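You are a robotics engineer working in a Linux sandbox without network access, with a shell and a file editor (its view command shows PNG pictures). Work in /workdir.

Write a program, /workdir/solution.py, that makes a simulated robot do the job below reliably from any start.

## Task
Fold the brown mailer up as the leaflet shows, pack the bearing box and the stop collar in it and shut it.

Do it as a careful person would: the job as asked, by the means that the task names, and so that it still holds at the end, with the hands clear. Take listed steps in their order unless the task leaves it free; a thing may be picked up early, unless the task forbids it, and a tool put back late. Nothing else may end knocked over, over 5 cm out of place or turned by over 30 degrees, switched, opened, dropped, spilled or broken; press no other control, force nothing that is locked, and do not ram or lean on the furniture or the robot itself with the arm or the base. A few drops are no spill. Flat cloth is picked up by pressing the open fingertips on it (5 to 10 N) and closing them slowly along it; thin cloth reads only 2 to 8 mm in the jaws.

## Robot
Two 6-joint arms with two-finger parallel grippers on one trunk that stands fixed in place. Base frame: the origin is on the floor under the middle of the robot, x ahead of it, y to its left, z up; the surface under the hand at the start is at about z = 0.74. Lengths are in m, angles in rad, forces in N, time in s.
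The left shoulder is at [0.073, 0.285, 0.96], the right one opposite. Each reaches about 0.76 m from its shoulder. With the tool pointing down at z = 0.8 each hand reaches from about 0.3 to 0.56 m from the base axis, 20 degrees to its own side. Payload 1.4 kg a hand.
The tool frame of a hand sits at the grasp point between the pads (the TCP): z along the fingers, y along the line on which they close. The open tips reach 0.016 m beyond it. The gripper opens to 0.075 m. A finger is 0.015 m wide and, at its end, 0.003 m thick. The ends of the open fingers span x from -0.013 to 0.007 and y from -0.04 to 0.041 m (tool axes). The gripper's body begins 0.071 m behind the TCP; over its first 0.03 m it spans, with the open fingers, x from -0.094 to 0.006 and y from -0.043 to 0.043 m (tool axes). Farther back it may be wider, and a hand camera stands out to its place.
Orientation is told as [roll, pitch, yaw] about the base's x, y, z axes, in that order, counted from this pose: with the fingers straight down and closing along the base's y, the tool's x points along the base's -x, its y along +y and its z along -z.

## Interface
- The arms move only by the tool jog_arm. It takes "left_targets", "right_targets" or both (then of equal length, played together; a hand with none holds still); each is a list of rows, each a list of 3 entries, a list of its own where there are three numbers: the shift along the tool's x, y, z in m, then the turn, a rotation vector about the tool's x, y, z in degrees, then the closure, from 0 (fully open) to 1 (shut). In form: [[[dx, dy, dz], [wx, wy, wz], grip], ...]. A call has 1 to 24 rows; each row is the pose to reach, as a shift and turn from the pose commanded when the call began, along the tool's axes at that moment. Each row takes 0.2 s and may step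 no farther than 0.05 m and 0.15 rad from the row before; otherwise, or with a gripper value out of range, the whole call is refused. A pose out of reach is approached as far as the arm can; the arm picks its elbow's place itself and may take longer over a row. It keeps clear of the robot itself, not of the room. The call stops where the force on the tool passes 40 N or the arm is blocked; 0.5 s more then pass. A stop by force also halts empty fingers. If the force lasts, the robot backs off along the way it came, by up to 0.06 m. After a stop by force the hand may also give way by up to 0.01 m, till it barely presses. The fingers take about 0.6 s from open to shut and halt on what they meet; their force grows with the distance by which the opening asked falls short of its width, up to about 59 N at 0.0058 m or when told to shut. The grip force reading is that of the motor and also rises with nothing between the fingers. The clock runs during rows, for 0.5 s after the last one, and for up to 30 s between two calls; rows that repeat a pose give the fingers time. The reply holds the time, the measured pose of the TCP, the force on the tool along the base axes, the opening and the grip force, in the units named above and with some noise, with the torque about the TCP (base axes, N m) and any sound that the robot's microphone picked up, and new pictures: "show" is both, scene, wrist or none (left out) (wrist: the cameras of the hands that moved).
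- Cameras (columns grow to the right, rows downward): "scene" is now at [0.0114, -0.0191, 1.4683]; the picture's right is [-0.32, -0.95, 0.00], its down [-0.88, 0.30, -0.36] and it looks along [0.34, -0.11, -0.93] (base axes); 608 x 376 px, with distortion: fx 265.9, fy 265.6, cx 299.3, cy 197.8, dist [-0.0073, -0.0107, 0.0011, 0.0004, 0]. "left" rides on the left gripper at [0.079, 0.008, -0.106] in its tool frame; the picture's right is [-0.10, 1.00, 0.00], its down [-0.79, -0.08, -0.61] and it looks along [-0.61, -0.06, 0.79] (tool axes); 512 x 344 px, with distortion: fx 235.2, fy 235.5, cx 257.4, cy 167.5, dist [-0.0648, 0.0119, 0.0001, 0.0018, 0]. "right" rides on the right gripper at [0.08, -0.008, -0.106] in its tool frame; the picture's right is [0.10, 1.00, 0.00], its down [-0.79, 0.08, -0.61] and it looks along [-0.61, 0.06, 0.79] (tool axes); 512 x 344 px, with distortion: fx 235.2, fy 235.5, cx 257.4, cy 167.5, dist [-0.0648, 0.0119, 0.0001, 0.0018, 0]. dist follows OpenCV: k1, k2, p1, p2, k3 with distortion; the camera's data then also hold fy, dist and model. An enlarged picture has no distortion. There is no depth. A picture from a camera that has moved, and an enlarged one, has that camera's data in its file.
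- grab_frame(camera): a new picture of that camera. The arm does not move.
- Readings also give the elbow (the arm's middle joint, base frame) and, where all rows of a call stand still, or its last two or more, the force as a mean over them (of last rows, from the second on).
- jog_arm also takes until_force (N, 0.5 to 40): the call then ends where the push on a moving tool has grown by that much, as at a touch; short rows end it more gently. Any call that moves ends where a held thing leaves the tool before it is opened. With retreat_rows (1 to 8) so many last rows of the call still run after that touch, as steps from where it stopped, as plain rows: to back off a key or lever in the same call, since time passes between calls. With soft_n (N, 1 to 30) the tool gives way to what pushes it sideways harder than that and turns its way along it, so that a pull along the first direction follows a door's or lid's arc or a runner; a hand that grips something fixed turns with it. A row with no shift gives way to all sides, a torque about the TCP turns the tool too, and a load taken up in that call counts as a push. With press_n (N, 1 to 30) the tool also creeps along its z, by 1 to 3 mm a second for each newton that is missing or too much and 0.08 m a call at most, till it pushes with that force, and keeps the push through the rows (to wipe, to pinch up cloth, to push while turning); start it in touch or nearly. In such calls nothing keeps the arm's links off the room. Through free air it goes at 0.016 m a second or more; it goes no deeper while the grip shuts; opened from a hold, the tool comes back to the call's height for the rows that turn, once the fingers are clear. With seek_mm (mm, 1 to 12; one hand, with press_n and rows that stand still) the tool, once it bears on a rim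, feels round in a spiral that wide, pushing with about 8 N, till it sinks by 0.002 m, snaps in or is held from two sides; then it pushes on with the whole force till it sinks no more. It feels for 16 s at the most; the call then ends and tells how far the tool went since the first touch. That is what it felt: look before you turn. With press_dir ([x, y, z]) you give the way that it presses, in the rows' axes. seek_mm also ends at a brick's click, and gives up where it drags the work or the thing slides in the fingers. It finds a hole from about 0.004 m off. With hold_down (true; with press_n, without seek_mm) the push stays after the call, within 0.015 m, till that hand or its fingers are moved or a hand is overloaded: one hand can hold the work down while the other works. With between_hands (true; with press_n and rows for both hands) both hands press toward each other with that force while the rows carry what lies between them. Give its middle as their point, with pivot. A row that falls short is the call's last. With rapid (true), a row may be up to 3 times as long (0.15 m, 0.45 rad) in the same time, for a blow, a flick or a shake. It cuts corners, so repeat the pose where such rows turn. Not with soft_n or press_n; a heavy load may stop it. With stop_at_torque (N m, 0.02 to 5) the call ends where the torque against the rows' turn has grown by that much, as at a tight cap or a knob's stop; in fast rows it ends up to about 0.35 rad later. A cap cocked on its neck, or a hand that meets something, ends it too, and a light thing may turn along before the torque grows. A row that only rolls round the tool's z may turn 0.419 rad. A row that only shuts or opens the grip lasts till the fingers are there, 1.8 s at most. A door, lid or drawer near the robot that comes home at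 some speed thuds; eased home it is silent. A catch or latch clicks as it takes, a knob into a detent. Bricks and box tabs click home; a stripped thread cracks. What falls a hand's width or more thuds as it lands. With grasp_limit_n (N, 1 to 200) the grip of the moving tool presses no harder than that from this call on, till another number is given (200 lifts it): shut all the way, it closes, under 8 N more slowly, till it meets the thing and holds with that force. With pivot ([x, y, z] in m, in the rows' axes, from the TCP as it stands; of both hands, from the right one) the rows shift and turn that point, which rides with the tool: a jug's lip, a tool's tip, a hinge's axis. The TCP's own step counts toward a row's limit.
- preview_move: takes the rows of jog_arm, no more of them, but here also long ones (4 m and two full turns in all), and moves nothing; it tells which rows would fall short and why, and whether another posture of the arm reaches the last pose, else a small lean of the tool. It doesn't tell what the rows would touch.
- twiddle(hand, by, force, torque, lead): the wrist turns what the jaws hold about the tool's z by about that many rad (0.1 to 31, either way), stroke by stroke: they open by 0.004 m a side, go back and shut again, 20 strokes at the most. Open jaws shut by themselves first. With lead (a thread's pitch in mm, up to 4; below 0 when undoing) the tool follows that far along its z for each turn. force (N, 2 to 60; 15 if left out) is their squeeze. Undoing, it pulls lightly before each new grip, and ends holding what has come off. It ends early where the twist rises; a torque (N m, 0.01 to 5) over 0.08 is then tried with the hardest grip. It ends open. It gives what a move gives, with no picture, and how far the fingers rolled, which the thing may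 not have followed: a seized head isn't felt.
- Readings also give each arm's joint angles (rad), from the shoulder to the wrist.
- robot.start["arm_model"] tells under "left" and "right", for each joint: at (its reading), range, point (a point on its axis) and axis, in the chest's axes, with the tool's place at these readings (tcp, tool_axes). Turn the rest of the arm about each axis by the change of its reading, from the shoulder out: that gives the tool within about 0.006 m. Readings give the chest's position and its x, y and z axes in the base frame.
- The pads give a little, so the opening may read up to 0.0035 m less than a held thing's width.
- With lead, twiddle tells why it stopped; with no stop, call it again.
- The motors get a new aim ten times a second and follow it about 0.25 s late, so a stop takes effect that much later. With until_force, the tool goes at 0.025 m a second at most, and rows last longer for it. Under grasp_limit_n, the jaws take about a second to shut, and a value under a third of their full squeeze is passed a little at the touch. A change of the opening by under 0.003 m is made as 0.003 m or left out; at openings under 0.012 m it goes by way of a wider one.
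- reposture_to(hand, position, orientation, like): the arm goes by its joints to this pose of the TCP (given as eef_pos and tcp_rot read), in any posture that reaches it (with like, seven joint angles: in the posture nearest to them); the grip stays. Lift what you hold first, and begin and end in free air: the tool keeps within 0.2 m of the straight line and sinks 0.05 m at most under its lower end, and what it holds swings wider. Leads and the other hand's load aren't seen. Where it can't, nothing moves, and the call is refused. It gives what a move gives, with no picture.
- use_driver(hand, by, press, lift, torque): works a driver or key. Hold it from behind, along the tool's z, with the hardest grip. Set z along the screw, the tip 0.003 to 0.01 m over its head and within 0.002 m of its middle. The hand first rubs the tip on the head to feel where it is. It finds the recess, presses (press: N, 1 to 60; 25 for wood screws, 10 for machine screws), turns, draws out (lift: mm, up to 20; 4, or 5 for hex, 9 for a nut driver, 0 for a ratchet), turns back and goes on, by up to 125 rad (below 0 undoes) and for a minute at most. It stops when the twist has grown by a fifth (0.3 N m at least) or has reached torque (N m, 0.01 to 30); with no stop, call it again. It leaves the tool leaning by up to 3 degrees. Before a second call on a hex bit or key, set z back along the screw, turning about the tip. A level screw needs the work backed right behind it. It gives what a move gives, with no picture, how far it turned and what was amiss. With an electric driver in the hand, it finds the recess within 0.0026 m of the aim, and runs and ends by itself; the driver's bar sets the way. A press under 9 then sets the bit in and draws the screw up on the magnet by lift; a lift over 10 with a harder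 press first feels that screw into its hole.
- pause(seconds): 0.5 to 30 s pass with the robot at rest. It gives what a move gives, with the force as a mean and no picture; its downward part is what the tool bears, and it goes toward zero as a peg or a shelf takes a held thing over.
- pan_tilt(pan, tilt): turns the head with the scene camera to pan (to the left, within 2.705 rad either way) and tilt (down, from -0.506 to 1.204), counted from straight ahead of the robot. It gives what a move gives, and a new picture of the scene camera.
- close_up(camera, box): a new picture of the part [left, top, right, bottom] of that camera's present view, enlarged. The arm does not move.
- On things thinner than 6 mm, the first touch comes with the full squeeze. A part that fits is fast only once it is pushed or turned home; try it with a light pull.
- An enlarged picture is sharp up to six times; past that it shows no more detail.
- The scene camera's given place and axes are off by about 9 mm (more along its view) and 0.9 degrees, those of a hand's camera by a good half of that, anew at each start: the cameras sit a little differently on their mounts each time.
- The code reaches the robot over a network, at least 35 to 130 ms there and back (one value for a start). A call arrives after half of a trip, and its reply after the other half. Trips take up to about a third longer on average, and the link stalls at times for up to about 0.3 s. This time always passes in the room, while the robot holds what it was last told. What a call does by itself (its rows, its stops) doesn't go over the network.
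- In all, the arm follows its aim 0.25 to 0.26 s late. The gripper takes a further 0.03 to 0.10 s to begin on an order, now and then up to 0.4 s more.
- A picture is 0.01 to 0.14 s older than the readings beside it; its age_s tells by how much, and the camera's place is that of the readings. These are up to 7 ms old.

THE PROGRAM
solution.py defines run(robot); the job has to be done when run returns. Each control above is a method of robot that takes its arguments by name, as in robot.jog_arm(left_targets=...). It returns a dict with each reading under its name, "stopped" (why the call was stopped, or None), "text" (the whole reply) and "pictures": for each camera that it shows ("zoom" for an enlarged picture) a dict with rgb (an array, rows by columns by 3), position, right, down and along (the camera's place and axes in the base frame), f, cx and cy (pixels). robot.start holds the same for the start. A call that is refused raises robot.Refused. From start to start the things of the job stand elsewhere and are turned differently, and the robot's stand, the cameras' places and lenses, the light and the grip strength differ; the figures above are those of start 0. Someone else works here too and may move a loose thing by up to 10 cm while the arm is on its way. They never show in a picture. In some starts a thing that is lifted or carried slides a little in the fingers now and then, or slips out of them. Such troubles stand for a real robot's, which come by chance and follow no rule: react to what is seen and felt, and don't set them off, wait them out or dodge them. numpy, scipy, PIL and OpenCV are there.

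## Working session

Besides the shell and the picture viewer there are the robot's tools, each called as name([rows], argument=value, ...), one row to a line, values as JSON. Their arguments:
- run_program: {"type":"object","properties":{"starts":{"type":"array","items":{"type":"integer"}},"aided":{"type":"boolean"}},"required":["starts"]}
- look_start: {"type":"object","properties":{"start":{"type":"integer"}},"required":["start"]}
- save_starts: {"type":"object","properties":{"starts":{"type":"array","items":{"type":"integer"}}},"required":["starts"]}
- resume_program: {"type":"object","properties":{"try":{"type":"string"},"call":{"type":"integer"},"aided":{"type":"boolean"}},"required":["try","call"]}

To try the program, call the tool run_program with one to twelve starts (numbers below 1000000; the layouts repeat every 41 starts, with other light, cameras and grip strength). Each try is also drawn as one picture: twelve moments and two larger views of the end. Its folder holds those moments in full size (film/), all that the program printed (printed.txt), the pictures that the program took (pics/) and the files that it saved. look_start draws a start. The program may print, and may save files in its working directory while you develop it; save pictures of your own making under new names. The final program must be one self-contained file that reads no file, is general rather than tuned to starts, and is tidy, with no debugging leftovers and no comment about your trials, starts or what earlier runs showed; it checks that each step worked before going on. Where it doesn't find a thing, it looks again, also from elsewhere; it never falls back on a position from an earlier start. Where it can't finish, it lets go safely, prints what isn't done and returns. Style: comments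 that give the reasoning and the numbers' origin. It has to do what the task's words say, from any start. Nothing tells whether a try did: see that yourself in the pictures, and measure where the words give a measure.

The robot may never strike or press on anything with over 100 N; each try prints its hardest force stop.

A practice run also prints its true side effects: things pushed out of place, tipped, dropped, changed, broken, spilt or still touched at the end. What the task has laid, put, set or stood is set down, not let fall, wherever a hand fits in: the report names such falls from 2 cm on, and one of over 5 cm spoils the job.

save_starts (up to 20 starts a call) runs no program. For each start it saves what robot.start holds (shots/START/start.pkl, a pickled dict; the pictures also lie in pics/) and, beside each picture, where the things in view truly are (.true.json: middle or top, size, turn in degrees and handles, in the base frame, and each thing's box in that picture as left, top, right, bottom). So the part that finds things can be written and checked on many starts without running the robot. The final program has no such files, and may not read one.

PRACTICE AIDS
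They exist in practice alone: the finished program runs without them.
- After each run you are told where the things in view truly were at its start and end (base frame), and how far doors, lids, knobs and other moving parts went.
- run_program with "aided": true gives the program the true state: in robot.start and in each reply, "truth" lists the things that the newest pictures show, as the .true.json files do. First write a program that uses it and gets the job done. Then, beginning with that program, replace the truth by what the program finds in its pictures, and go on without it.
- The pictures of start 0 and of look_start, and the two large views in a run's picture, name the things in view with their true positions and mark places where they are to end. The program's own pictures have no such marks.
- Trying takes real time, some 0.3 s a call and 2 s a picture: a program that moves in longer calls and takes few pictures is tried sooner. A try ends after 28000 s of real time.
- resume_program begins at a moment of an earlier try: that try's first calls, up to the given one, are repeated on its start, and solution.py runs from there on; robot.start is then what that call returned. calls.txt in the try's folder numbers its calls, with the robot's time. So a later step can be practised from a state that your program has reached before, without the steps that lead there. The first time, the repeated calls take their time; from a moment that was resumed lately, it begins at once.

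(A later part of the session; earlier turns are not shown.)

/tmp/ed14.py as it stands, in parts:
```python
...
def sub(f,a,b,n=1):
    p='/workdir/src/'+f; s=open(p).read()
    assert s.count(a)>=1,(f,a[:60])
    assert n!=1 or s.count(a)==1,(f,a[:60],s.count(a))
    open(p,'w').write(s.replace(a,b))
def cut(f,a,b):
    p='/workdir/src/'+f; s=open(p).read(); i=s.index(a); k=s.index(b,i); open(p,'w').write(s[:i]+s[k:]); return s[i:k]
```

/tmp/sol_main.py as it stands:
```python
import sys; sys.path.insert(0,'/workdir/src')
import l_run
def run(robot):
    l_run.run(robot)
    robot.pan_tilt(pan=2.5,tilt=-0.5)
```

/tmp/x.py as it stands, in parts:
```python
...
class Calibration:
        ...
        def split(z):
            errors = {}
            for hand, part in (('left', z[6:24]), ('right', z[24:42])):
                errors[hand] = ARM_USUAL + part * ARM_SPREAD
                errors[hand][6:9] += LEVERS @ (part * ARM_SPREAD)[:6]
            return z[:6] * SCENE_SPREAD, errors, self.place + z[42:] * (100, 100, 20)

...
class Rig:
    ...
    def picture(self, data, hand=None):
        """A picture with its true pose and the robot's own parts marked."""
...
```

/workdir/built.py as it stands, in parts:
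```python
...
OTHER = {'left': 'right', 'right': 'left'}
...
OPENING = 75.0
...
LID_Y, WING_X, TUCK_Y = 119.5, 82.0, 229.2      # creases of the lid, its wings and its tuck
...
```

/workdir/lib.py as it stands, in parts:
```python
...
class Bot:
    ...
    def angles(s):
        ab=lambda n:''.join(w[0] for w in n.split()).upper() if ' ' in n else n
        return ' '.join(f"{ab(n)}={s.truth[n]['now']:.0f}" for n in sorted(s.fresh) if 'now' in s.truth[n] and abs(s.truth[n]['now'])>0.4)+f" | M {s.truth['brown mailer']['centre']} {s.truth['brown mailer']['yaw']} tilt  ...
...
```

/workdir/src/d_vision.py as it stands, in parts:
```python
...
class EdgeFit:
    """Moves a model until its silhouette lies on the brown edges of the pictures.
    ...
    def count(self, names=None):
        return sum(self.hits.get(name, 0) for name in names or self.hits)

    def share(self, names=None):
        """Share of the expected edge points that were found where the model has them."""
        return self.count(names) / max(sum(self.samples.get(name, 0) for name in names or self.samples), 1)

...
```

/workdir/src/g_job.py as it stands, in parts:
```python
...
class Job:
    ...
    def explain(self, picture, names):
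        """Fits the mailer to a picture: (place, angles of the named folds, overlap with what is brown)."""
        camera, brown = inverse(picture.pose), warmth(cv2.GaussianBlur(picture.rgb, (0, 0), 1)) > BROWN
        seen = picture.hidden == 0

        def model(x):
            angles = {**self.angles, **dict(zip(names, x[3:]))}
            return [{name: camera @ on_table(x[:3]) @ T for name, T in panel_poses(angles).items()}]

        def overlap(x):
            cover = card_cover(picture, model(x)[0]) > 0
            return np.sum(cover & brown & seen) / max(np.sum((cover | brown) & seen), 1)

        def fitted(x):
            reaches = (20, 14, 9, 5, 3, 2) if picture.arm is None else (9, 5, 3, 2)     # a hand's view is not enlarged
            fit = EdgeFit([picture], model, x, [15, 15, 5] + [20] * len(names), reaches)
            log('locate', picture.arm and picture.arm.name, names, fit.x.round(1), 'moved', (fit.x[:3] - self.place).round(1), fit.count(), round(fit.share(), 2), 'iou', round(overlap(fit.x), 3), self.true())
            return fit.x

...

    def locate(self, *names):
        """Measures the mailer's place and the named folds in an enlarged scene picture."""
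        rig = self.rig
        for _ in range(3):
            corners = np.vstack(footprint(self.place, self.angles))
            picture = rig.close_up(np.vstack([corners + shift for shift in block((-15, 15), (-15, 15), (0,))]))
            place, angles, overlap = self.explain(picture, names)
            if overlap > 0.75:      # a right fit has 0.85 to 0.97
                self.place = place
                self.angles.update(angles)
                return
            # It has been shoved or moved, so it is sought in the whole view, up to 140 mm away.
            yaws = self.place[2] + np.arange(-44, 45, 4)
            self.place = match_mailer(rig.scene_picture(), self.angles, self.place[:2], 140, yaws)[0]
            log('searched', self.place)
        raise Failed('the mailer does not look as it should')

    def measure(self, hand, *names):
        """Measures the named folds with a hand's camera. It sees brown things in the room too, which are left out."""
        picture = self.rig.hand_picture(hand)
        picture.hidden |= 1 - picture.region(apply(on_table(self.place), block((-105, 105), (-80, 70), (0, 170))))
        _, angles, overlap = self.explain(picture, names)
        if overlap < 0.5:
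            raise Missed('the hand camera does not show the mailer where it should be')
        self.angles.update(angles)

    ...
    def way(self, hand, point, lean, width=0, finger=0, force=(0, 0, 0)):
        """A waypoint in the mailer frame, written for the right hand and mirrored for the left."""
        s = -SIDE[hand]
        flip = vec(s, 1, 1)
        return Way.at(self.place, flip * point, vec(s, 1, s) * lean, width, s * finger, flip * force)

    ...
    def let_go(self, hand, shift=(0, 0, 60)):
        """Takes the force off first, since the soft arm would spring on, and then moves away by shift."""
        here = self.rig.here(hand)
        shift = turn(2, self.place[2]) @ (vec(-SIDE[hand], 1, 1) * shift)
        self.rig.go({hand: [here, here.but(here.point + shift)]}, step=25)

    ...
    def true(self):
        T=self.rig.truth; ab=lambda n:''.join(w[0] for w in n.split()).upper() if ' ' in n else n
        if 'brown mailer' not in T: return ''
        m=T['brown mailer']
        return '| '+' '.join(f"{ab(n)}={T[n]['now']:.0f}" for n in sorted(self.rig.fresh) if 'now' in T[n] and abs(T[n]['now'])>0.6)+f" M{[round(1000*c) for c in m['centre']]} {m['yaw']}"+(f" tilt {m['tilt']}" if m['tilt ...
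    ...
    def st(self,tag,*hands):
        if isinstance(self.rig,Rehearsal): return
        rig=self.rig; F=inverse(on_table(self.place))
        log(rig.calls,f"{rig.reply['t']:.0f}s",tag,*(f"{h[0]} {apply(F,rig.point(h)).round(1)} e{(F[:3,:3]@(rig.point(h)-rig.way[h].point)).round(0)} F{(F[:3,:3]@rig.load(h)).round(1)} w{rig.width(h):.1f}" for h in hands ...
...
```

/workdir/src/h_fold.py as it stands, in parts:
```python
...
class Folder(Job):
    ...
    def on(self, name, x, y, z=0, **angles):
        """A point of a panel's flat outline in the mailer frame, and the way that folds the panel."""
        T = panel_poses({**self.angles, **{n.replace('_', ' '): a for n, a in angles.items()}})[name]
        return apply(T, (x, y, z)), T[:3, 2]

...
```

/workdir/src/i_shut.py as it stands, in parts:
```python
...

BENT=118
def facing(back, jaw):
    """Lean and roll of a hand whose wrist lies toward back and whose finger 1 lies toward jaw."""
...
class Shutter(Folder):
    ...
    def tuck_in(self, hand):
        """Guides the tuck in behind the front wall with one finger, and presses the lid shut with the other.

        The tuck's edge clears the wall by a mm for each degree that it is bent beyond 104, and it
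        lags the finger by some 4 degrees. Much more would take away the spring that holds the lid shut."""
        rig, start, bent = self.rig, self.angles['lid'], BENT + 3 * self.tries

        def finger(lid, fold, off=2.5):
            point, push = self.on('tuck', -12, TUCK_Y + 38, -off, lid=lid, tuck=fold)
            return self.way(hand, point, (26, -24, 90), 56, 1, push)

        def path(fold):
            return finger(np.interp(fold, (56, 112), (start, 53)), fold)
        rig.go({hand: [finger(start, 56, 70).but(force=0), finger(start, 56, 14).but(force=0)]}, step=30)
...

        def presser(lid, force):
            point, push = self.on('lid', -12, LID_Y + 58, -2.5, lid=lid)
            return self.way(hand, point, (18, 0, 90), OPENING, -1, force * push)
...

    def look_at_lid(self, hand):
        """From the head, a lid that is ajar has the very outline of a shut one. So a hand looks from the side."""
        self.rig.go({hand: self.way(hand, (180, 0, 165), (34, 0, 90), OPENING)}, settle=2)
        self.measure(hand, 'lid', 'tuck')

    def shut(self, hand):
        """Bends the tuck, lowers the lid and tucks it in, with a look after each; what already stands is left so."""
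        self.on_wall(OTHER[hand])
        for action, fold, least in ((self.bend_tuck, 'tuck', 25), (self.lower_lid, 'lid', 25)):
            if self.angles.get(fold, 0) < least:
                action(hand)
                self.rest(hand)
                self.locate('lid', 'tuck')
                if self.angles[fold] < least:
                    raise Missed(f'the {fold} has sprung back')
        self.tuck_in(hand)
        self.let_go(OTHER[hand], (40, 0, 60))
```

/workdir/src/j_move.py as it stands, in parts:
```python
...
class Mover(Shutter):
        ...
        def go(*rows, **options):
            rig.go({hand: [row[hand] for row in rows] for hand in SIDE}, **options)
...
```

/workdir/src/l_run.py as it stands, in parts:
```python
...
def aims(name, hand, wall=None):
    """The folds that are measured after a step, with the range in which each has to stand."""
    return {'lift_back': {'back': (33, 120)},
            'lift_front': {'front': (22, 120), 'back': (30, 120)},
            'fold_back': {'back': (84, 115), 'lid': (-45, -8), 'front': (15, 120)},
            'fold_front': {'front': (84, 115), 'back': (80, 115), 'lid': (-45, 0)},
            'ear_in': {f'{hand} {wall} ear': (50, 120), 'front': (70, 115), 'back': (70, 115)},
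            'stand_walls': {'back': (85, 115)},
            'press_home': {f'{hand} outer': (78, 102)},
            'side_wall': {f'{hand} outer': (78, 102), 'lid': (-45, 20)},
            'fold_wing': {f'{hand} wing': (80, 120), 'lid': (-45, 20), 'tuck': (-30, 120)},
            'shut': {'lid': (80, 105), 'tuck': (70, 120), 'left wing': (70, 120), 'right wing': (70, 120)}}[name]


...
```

```bash
cd /workdir; cat > /tmp/iou.py <<'E'
import re,glob,numpy as np
R=[]
for f in sorted(glob.glob('runs/0[89]*/log.txt')):
    for l in open(f):
        if not l.startswith('locate') or l.startswith('locate right') or l.startswith('locate left'): continue
        m=re.search(r'\[([^\]]*)\] moved \[[^\]]*\] (\d+) ([\d.]+) iou ([\d.]+).*M\[(-?\d+), (-?\d+), \d+\] (-?[\d.]+)',l)
        if not m: continue
        x=np.array(m[1].split(),float); e=np.hypot(x[0]-int(m[5]),x[1]-int(m[6])); dy=abs((x[2]-float(m[7])+180)%360-180)
        R.append((float(m[4]),float(m[3]),e,dy,f[5:-8],l[:70]))
print(len(R))
for r in sorted(R):
    if r[0]<0.8 or r[1]<0.7: print('%.3f %.2f %4.1f %4.1f'%r[:4],r[4],r[5].strip()[7:])
E
python /tmp/iou.py | cut -c1-140 | head -90
```

```text
1074
0.331 0.02 137.5 39.6 082_start3 () [366.  -48.5 -95.6] moved [ 3.5 -5.5  0.4] 5 0.02 iou 0.331
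0.408 0.07 14.0  6.3 087_start8 () [427.6 -72.4 -98.3] moved [-2.4  2.6  1.7] 18 0.07 iou 0.408
0.534 0.09 37.9 34.6 092_start45 None () [359.1 -25.8 -52.4] moved [ 1.1  5.2 -4.4] 23 0.09 iou
0.535 0.03 102.5  7.8 087_start8 () [429.5 -72.1 -97.2] moved [-0.5  2.9  2.8] 6 0.03 iou 0.535
0.539 0.17 96.0 72.7 082_start3 () [ 401.   -97.8 -128.7] moved [ 2.5  9.2 -0.7] 38 0.17 iou 0.
0.544 0.18 44.5  0.8 092_start45 None () [349.7 -14.7 -87.8] moved [-0.3  0.3  4.2] 36 0.18 iou
0.572 0.06 75.6 14.4 087_start8 () [505.7 -74.3 -77.6] moved [-0.3 -3.3  2.4] 15 0.06 iou 0.572
0.579 0.11 108.4 117.5 082_start3 () [ 428.4  -99.6 -173.5] moved [-2.1 11.4 -1.5] 26 0.11 iou 0.
0.605 0.09 82.6  2.6 087_start8 () [512.8 -74.5 -89.4] moved [-5.2  4.5 -1.4] 22 0.09 iou 0.605
0.610 0.09 47.4 83.4 092_start45 None () [358.3 -42.2  -3.6] moved [-3.7  0.8  0.4] 22 0.09 iou
0.627 0.37  2.4  0.1 087_start8 ('back', 'lid', 'front') [410.4 -82.  -94.9  93.5 -24.2  64.4]
0.638 0.23 34.9  0.9 092_start45 None ('lid', 'tuck', 'left wing', 'right wing') [359.3 -14.5 -8
0.638 0.24 34.9  0.9 092_start45 None ('lid', 'tuck', 'left wing', 'right wing') [359.3 -14.5 -8
0.663 0.08 38.6 11.4 087_start8 () [414.6 -73.3 -97.4] moved [-15.4   1.7   2.6] 19 0.08 iou 0.
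0.702 0.60  2.2  0.3 088_start8 ('back', 'lid', 'front') [412.5 -77.4 -98.7  89.8 -32.9  34.4]
0.702 0.61  2.2  0.3 088_start8 ('back', 'lid', 'front') [412.5 -77.4 -98.7  89.5 -32.3  34.4]
0.705 0.42  2.5  0.1 087_start8 ('back', 'lid', 'front') [410.4 -81.9 -94.9  -1.3 -27.7  64.5]
0.720 0.59  2.7  0.1 088_start8 ('back', 'lid', 'front') [422.7 -75.9 -98.1  87.6 -20.8  34.4]
0.723 0.43  2.5  0.1 087_start8 ('back', 'lid', 'front') [410.4 -81.9 -94.9  -5.  112.5  64.9]
0.732 0.60  2.4  0.3 088_start8 ('back', 'lid', 'front') [426.1 -81.9 -97.3  91.7 -24.8  34.4]
0.750 0.60  3.9  0.2 082_start7 ('back',) [441.3 121.  -73.2  55.5] moved [2.1 7.7 0.2] 149 0.6
0.751 0.40 44.7  0.8 092_start45 None ('lid', 'tuck', 'left wing', 'right wing') [349.5 -14.8 -8
0.768 0.70  2.2  0.1 083_start3 ('left outer', 'lid') [457.9  28.8 -95.1   5.5 -33.5] moved [1.
0.773 0.94  1.5  0.2 087_start44 () [444.9   7.8 -96.2] moved [ 0. -0.  0.] 203 0.94 iou 0.773 |
0.774 0.94  1.4  0.2 087_start44 () [444.8   7.8 -96.2] moved [-0.1  0.  -0. ] 205 0.94 iou 0.77
0.775 0.93  1.9  0.1 085_start3 () [439.2  10.5 -96.1] moved [-0.  0. -0.] 200 0.93 iou 0.775 |
0.775 0.93  1.9  0.2 085_start3 () [439.2  10.5 -96.2] moved [-0.  0. -0.] 200 0.93 iou 0.775 |
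0.794 0.94  0.7  0.2 083_start5 ('lid', 'tuck') [360.3 -11.8 -86.8 -22.1  50.9] moved [ 0.9 -0.
0.797 0.88  3.0  0.6 087_start12 ('right wing', 'lid', 'tuck') [352.1   3.2 -84.4  92.8  -9.1 -1
0.799 0.95  1.8  0.4 083_start5 ('left wing', 'lid', 'tuck') [390.3  31.6 -88.4  91.1 -19.6   8
0.816 0.55  1.8  0.2 087_start8 () [ 335.6  -34.1 -104.8] moved [ 1.6 -3.1 -0.8] 123 0.55 iou 0
0.836 0.67  1.9  0.1 082_start0 ('right outer', 'lid') [443.3  22.9 -87.9  93.  -31.3] moved [
0.847 0.59  2.6  0.1 087_start8 () [378.  -71.4 -85.9] moved [ 4.  -0.4  2.1] 144 0.59 iou 0.84
0.854 0.63  1.6  0.6 085_start3 () [352.4 -44.7 -98.6] moved [2.4 0.3 1.4] 173 0.63 iou 0.854 |
0.859 0.63  2.0  0.1 083_start3 () [350.  -47.2 -99.1] moved [ 0.  -2.2  0.9] 172 0.63 iou 0.85
0.863 0.65  1.4  0.4 087_start44 () [351.3 -45.4 -99.4] moved [ 1.3 -0.4  0.6] 182 0.65 iou 0.86
0.870 0.69  1.9  0.3 087_start46 () [446.9  14.4 -90.3] moved [-3.1 -0.6 -0.3] 192 0.69 iou 0.87
0.888 0.64  1.0  0.6 087_start46 () [ 418.1 -120.6 -105.6] moved [-1.9 -0.6  0.4] 161 0.64 iou 0
0.909 0.44  1.4  0.1 083_start6 ('lid', 'tuck') [400.4   4.9 -89.1  43.7  49.3] moved [-0.6  1.
0.915 0.46  2.5  0.8 087_start16 ('lid', 'tuck') [410.3 -10.9 -90.8  43.4  50.8] moved [0.4 0.
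0.917 0.47  1.1  0.8 085_start13 ('lid', 'tuck') [380.3 -26.1 -91.2  41.9  50.1] moved [-0.2  0.
0.917 0.54  1.8  0.3 088_start8 ('lid', 'tuck') [394.6 -41.9 -95.3  38.3  49.5] moved [-3.   0.
0.919 0.43  1.9  0.3 083_start4 ('lid', 'tuck') [374.2 -12.7 -89.3  43.   49.1] moved [-0.1 -0.
0.920 0.52  0.9  0.3 087_start18 ('lid', 'tuck') [379.6 -26.3 -91.3  42.9  50. ] moved [-0.4 -0.
0.921 0.47  2.1  0.1 085_start3 ('lid', 'tuck') [355.6 -42.3 -93.9  43.8  50.4] moved [ 0.2 -0.
0.921 0.49  2.9  1.1 083_start14 ('lid', 'tuck') [391.9 -12.5 -89.1  44.6  52.4] moved [ 0.2 -0.
0.921 0.51  0.5  0.2 087_start46 ('lid', 'tuck') [389.5 -39.2 -92.2  42.8  53.1] moved [ 0.1  0.
0.923 0.44  3.5  0.4 085_start7 ('lid', 'tuck') [377.3 -10.3 -89.4  42.3  50.6] moved [-0.1  0.
0.923 0.46  0.9  0.5 083_start1 ('lid', 'tuck') [381.7 -24.4 -90.5  44.   50.3] moved [ 0.1  0.
0.926 0.50  3.1  0.2 087_start17 ('lid', 'tuck') [366.7 -55.6 -96.8  42.4  50.7] moved [ 0.2 -0.
0.928 0.43  2.7  0.5 085_start11 ('lid', 'tuck') [367.3 -26.5 -92.5  43.2  50. ] moved [0.1 0.
0.929 0.46  0.8  0.3 085_start10 ('lid', 'tuck') [370.8 -14.8 -89.3  42.6  50.4] moved [-0.  -0.
0.929 0.51  4.3  0.6 091_start45 None ('lid', 'tuck') [371.1 -12.9 -89.6  41.1  48.4] moved [-2.
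0.933 0.43  1.8  0.1 087_start44 ('lid', 'tuck') [357.8 -44.3 -93.9  43.9  50.2] moved [ 0.5 -0.
0.935 0.44  0.9  0.1 083_start5 ('lid', 'tuck') [360.6 -12.8 -87.1  42.5  50.9] moved [ 0.4 -1.
0.935 0.51  4.3  0.6 093_start45 None ('lid', 'tuck') [371.1 -12.9 -89.6  41.8  48.6] moved [-2.
0.938 0.41  3.9  0.4 087_start19 ('lid', 'tuck') [363.9  -9.4 -88.6  44.6  51.7] moved [ 0.  -0.
0.938 0.47  1.0  0.2 087_start15 ('lid', 'tuck') [390.5 -12.9 -89.2  44.7  54.8] moved [ 0.  -0.
0.938 0.48  2.2  0.5 085_start9 ('lid', 'tuck') [387.    4.  -87.5  42.7  55.1] moved [-0.  -0.
0.941 0.48  4.4  0.0 085_start0 ('lid', 'tuck') [355.7 -15.  -90.   40.   52.7] moved [-3.2 -0.
0.943 0.45  3.6  0.2 087_start12 ('lid', 'tuck') [353.6   2.8 -84.2  46.5  48.5] moved [ 0.3 -0.
0.944 0.41  1.4  0.5 085_start2 ('lid', 'tuck') [361.4  -3.3 -92.5  42.5  55.5] moved [ 0.5  0.
0.944 0.61  2.8  0.3 088_start8 () [426.9 -73.9 -99.7] moved [-3.1  1.1  0.3] 147 0.61 iou 0.94
0.945 0.62  2.7  0.3 088_start8 () [428.6 -74.8 -99.7] moved [-1.4  0.2  0.3] 150 0.62 iou 0.94
0.966 0.55  2.6  0.0 083_start6 ('lid',) [401.6   3.5 -89.   90. ] moved [ 1.2 -1.3  0.1] 86 0.
0.968 0.54  1.3  0.0 083_start5 ('lid',) [360.8 -12.6 -87.   90. ] moved [0.1 0.2 0.1] 81 0.54
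0.971 0.55  2.9  0.6 083_start14 ('lid',) [392.4 -12.4 -88.6  90. ] moved [0.5 0.1 0.5] 84 0.55
0.971 0.58  0.8  0.7 083_start1 ('lid',) [381.8 -25.1 -90.3  90. ] moved [ 0.1 -0.7  0.2] 88 0.
0.972 0.51  1.1  0.4 085_start2 ('lid', 'tuck') [361.7  -2.9 -92.6  90.   90. ] moved [ 0.4  0.
0.972 0.51  4.2  0.4 087_start19 ('lid', 'tuck') [364.2 -10.4 -88.6  90.   90. ] moved [ 0.3 -1.
0.973 0.50  3.6  0.2 087_start12 ('lid', 'tuck') [353.    2.5 -84.2  90.   90. ] moved [-0.6 -0.
0.973 0.52  1.6  0.4 083_start4 ('lid',) [373.9 -13.1 -89.4  90. ] moved [-0.3 -0.4 -0.1] 76 0.
0.973 0.53  1.6  0.3 087_start44 ('lid', 'tuck') [357.3 -44.9 -94.3  90.   90. ] moved [-0.6 -0.
0.973 0.55  1.9  0.1 085_start3 ('lid', 'tuck') [355.7 -42.8 -93.9  90.   90. ] moved [ 0.1 -0.
0.975 0.49  2.5  0.5 085_start11 ('lid', 'tuck') [367.3 -27.1 -92.5  90.   90. ] moved [-0.  -0.
0.975 0.51  0.5  0.0 087_start18 ('lid', 'tuck') [379.  -26.5 -91.   90.   90. ] moved [-0.6 -0.
0.975 0.51  2.2  0.4 085_start9 ('lid', 'tuck') [387.    4.  -87.6  90.   90. ] moved [-0.  -0.
0.975 0.55  2.2  0.3 087_start17 ('lid', 'tuck') [366.  -55.8 -96.7  90.   90. ] moved [-0.7 -0.
0.976 0.56  0.2  0.1 087_start15 ('lid', 'tuck') [389.9 -13.2 -89.1  90.   90. ] moved [-0.6 -0.
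0.976 0.57  1.3  0.5 085_start13 ('lid', 'tuck') [380.2 -26.6 -91.5  90.   90. ] moved [-0.1 -0.
0.976 0.59  1.5  0.2 087_start46 ('lid', 'tuck') [388.7 -39.7 -92.2  90.   90. ] moved [-0.7 -0.
0.976 0.60  2.1  0.2 087_start16 ('lid', 'tuck') [409.7 -11.8 -90.8  90.   90. ] moved [-0.6 -0.
0.977 0.47  0.3  0.5 085_start10 ('lid', 'tuck') [369.7 -15.  -89.5  90.   90. ] moved [-1.1 -0.
0.979 0.57  1.0  0.2 088_start8 ('lid', 'tuck') [396.9 -42.5 -95.2  90.   90. ] moved [ 2.3 -0.
0.980 0.56  3.0  0.3 085_start7 ('lid', 'tuck') [376.5 -10.7 -89.3  90.   90. ] moved [-0.7 -0.
0.980 0.58  1.8  0.0 085_start0 ('lid', 'tuck') [358.4 -14.9 -90.   92.6  90. ] moved [ 0.5 -0.
0.981 0.67  2.4  0.9 092_start45 None ('lid', 'tuck', 'left wing', 'right wing') [370.6 -13.  -8
0.982 0.51  2.8  0.6 093_start45 None ('lid', 'tuck', 'left wing', 'right wing') [373.  -13.  -8
0.983 0.46  2.9  0.8 092_start45 None ('lid', 'tuck') [370.7 -12.7 -89.8  91.8  90. ] moved [-2.
```

```bash
cd /workdir; cp -r src /tmp/src_093; cat > /tmp/e1.py <<'E'
exec(open('/tmp/ed14.py').read())
G='g_job'; I='i_shut'; L='l_run'
import inspect
print(inspect.signature(sub))
E
cat /tmp/ed14.py; grep -h "^locate \(right\|left\)" runs/09*/log.txt | cut -c1-130
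```

```text
import re
def sub(f,a,b,n=1):
    p='/workdir/src/'+f; s=open(p).read()
    assert s.count(a)>=1,(f,a[:60])
    assert n!=1 or s.count(a)==1,(f,a[:60],s.count(a))
    open(p,'w').write(s.replace(a,b))
def cut(f,a,b):
    p='/workdir/src/'+f; s=open(p).read(); i=s.index(a); k=s.index(b,i); open(p,'w').write(s[:i]+s[k:]); return s[i:k]
locate right ('lid', 'tuck') [372.2 -10.1 -88.6  39.8  55.7] moved [1.1 2.7 1. ] 174 0.94 iou 0.688 | BW=91 FW=90 LBE=90 LFE=90 LI
locate right ('lid', 'tuck') [371.8  -9.3 -88.6  86.6  92.4] moved [-1.2  3.7  1. ] 241 0.92 iou 0.663 | BW=91 FW=89 LOW=90 LWT=93
locate right ('lid', 'tuck') [370.   -9.1 -89.   96.2  90. ] moved [-0.7  3.6  0.8] 127 0.61 iou 0.803 | BW=91 FW=91 LLW=94 LWT=93
locate right ('lid', 'tuck') [369.8  -9.2 -88.7  53.6  89.5] moved [-0.9  3.4  1.1] 162 0.74 iou 0.884 | BW=91 FW=91 LLW=94 LWT=93
locate right ('lid', 'tuck') [369.8  -9.2 -88.8  53.8  49.9] moved [-0.9  3.5  1. ] 169 0.82 iou 0.944 | BW=91 FW=91 LLW=94 LWT=93
locate right ('lid', 'tuck') [370.5  -9.8 -89.5 108.5  90. ] moved [-0.1  3.2  0.4] 185 0.86 iou 0.951 | BW=91 FW=89 LOW=90 LWT=93
locate right ('lid', 'tuck') [348.3 -11.3 -88.5  14.7  91.9] moved [-1.2  3.5 -0.7] 64 0.26 iou 0.446 | BW=91 FW=90 LOW=90 LWT=93 
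locate right ('lid', 'tuck') [350.9 -11.3 -87.8 -24.3  91.9] moved [1.4 3.5 0. ] 40 0.21 iou 0.533 | BW=91 FW=90 LOW=90 LWT=93 lid
locate right ('lid', 'tuck') [372.5  -9.6 -88.8  92.5  89.8] moved [-0.5  3.4  0.8] 184 0.88 iou 0.95 | BW=91 FW=89 LOW=90 LWT=93 
```

```bash
cd /workdir; cat > /tmp/e1.py <<'E'
exec(open('/tmp/ed14.py').read())
G='g_job.py'; I='i_shut.py'; L='l_run.py'
sub(G,'''"""Fits the mailer to a picture: (place, angles of the named folds, overlap with what is brown)."""''',
'''"""Fits the mailer to a picture: (place, angles of the named folds, quality).

        The quality is the overlap with what is brown, and a third of the share of edges that are seen.
        Goods in the tray lower the one, and a brown lid over a brown tray the other."""''')
cut(G,"        def fitted(x):\n            reaches","    def locate(self")
sub(G,"    def locate(self",'''        def fitted(x, rival=None):
            reaches = (20, 14, 9, 5, 3, 2) if picture.arm is None else (9, 5, 3, 2)     # a hand's view is not enlarged
            fit = EdgeFit([picture], model, x, [15, 15, 5] + [20] * len(names), reaches)
            log('locate', picture.arm and picture.arm.name, names, fit.x.round(1), 'moved', (fit.x[:3] - self.place).round(1), fit.count(), round(fit.share(), 2), 'iou', round(overlap(fit.x), 3), self.true())
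            return rival if rival and overlap(rival.x) >= overlap(fit.x) else fit

        # Edges are sought only near the model. If the mailer has moved, the first fit may lead the folds astray.
        expected = [self.angles.get(name, 0) for name in names]
        fit = fitted(np.r_[self.place, expected])
        if np.linalg.norm(fit.x[:2] - self.place[:2]) > 8:
            fit = fitted(np.r_[fit.x[:3], expected], fit)
        # A fold that stands quite otherwise is found by its area, the one that explains the most first.
        doubtful = set(range(3, len(fit.x)))
        for _ in names:
            others = [(np.r_[fit.x[:k], fold, fit.x[k + 1:]], k) for k in doubtful for fold in range(-30, 111, 10)]
            other, k = max(others, key=lambda other: overlap(other[0]))
            if overlap(other) < overlap(fit.x) + 0.004:
                break
            fit = fitted(other, fit)
            doubtful.remove(k)
        self.picture = picture  #DEV
        return fit.x[:3], dict(zip(names, fit.x[3:])), overlap(fit.x) + fit.share() / 3

    def locate(self''')
sub(G,'''            place, angles, overlap = self.explain(picture, names)
            if overlap > 0.75:      # a right fit has 0.85 to 0.97''','''            place, angles, quality = self.explain(picture, names)
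            if quality > 0.93:      # a right fit has 1 to 1.3, a wrong one under 0.9''')
sub(G,'''        _, angles, overlap = self.explain(picture, names)
        if overlap < 0.5:''','''        _, angles, quality = self.explain(picture, names)
        if quality < 0.75:''')
sub(I,"BENT=118\n","")
sub(I,'''"""Guides the tuck in behind the front wall with one finger, and presses the lid shut with the other.

        The tuck's edge clears the wall by a mm for each degree that it is bent beyond 104, and it
        lags the finger by some 4 degrees. Much more would take away the spring that holds the lid shut."""
        rig, start, bent = self.rig, self.angles['lid'], BENT + 3 * self.tries''','''"""Guides the tuck in behind the front wall with one finger, till the other meets the lid.

        The tuck's edge clears the wall by a mm for each degree that it is bent beyond 104, and it lags
        the finger by 4 to 13 degrees. Much more would take away the spring that holds the lid shut."""
        rig, start, bent = self.rig, min(self.angles['lid'], 53), 123 + 4 * self.tries''')
cut(I,"\n        def presser(lid, force):","\n    def look_at_lid")
sub(I,"\n    def look_at_lid",'''
    def on_lid(self, hand, lid, force=0, off=2.5):
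        """The rear finger on the middle of the lid, the other one clear of its front edge."""
        point, push = self.on('lid', -12, LID_Y + 58, -off, lid=lid)
        return self.way(hand, point, (18, 0, 90), OPENING, -1, force * push)

    def look_at_lid''')
sub(I,'''        self.measure(hand, 'lid', 'tuck')
''','''        self.measure(hand, 'lid', 'tuck')
        if self.angles['lid'] > 85:     # sunk into the tray, neither shows in the outline any more
            self.angles.update(lid=90, tuck=90)
''')
sub(I,'''"""Bends the tuck, lowers the lid and tucks it in, with a look after each; what already stands is left so."""''',
'''"""Bends the tuck, lowers the lid, tucks it in and presses it shut; what already stands is left so."""''')
sub(I,'''        self.tuck_in(hand)
        self.let_go(OTHER[hand], (40, 0, 60))''','''        if self.angles['lid'] < 65:     # with its tuck outside, the lid springs back to 52 degrees at the most
            self.tuck_in(hand)
        else:
            self.rig.go({hand: self.on_lid(hand, 65, off=30)})
        for lid, force in ((78, 6), (91, 9), (91, 16)):
            self.rig.go({hand: self.on_lid(hand, lid, force)}, step=7, settle=1)
            self.st(f'lid {lid} clicks {self.rig.clicks}', hand)
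        self.let_go(hand)
        self.let_go(OTHER[hand], (40, 0, 60))
        self.angles.update(lid=90, tuck=90)''')
sub(L,"""'shut': {'lid': (80, 105), 'tuck': (70, 120), 'left wing'""","""'shut': {'lid': (85, 95), 'tuck': (70, 120), 'left wing'""")
E
python /tmp/e1.py; grep -n "explain\|overlap" src/*.py | grep -v "^src/g_job" ; grep -n "class Script" -A60 src/j_move.py | head -120; cp /tmp/sol_main.py solution.py; python build.py
```

```text
56:class Script:
57-    """What a step takes up round the mailer: hand poses, card, and spots that need bench under them."""
58-
59-    def __init__(self, job, step, angles):
60-        double, frame = copy(job), inverse(on_table(job.place))
61-        double.rig, double.angles = Rehearsal(job.rig), dict(angles)
62-        double.rest = double.locate = double.measure = lambda *_: None
63-        getattr(double, step[0])(*step[1:])
64-        self.step, self.angles, self.poses, self.pushes = step, double.angles, {}, {}
65-        for hand, ways in double.rig.noted.items():
66-            if ways:
67-                # Each way as columns that a pose can carry: the tool's pose, then point and force.
68-                table = frame @ np.array([np.column_stack([way.pose, (*way.point, 1), (*way.force, 0)]) for way in ways])
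69-                keys = np.hstack([table[:, :3, 3] / 8, 12 * table[:, :3, 0], 12 * table[:, :3, 2], table[:, :3, 5] / 3])
70-                firm = np.linalg.norm(table[:, :3, 5], axis=1) > 15
71-                self.poses[hand] = thinned(table[..., :4], keys[:, :9])
72-                if firm.any():
73-                    self.pushes[hand] = thinned(table[firm], keys[firm] / 2)
74-        tips = apply(frame, [way.point for ways in double.rig.noted.values() for way in ways])
75-        self.feet = np.vstack([tips[tips[:, 2] < 8], RINGS['base']])
76-        self.card, self.before = apply(frame, np.vstack(footprint(job.place, angles))), angles
77-        hands = apply(np.vstack(list(self.poses.values())), hand_points(OPENING)).reshape(-1, 3)
78-        hands = hands[np.hypot(hands[:, 0] / 2, hands[:, 1]) > 90]      # the rest is far from shelf and leaflet
79-        self.hands = thinned(hands, hands / 14)
80-
81-    def room(self, rig, places, floor=-25):
82-        """Least clearance in mm with the mailer at each place. Places below floor are spared further tests."""
83-        if len(places) > 1000:
84-            return np.concatenate([self.room(rig, part, floor) for part in np.array_split(places, len(places) // 500)])
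85-        tests = [lambda F, hand=hand: 3 * rig.arms[hand].margin(F[:, None] @ self.poses[hand]) for hand in self.poses]
86-        tests += [lambda F: rig.bench.margin(apply(F, self.feet)), lambda F: rig.bench.leaflet_gap(apply(F, self.card)),
87-                  lambda F: rig.gap(apply(F, self.hands))]
88-        tests += [lambda F, hand=hand: rig.gap(rig.arms[hand].wrist_motor(F[:, None] @ self.poses[hand])).min(-1)
89-                  for hand in self.poses]
90-        tests += [lambda F, hand=hand: push_room(rig.arms[hand], F[:, None] @ self.pushes[hand]) for hand in self.pushes]
91-        frames, room = on_table(places), np.full(len(places), np.inf)
92-        if self.step[0] == 'lift_front':    # the wrists lie side by side, and meet if the mailer is turned by 16 degrees
93-            room = 6 * (15 - abs(wrap(places[:, 2] - AHEAD)))
94-        for test in tests:
95-            left = room > floor
96-            if left.any():
97-                room[left] = np.minimum(room[left], test(frames[left]).min(-1))
98-        return room
99-
100-    def low_parts(self, place):
101-        """Outlines of all that comes near enough to the bench to brush one of the goods."""
102-        outlines, hand = low_card(place, self.before), np.vstack([hand_points(OPENING), *hand_solids(OPENING)[:8]])
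103-        for points in apply(on_table(place) @ np.vstack(list(self.poses.values())), hand):
104-            low = points[points[:, 2] < TABLE + LOW, :2]
105-            if len(low):
106-                outlines.append(cv2.convexHull(low.astype(np.float32))[:, 0])
107-        return outlines
108-
109-
110-# Places worth trying. Near yaw -90 the steps that need both arms far out leave little leeway.
111-PLACES = block(range(290, 471, 10), range(-120, 121, 15), (-125, -115, -106, *range(-100, -79, 2), -74, -65, -55))
112-ROOMY = 22      # mm of clearance to plan with: slides end up to 5 mm off, and the mailer creeps
113-
114-
115-class Mover(Shutter):
116-    """Slides the mailer about: no one place on the bench lets the arms reach every fold."""
attributes only stored: set()
2440 lines; over 132: []
```

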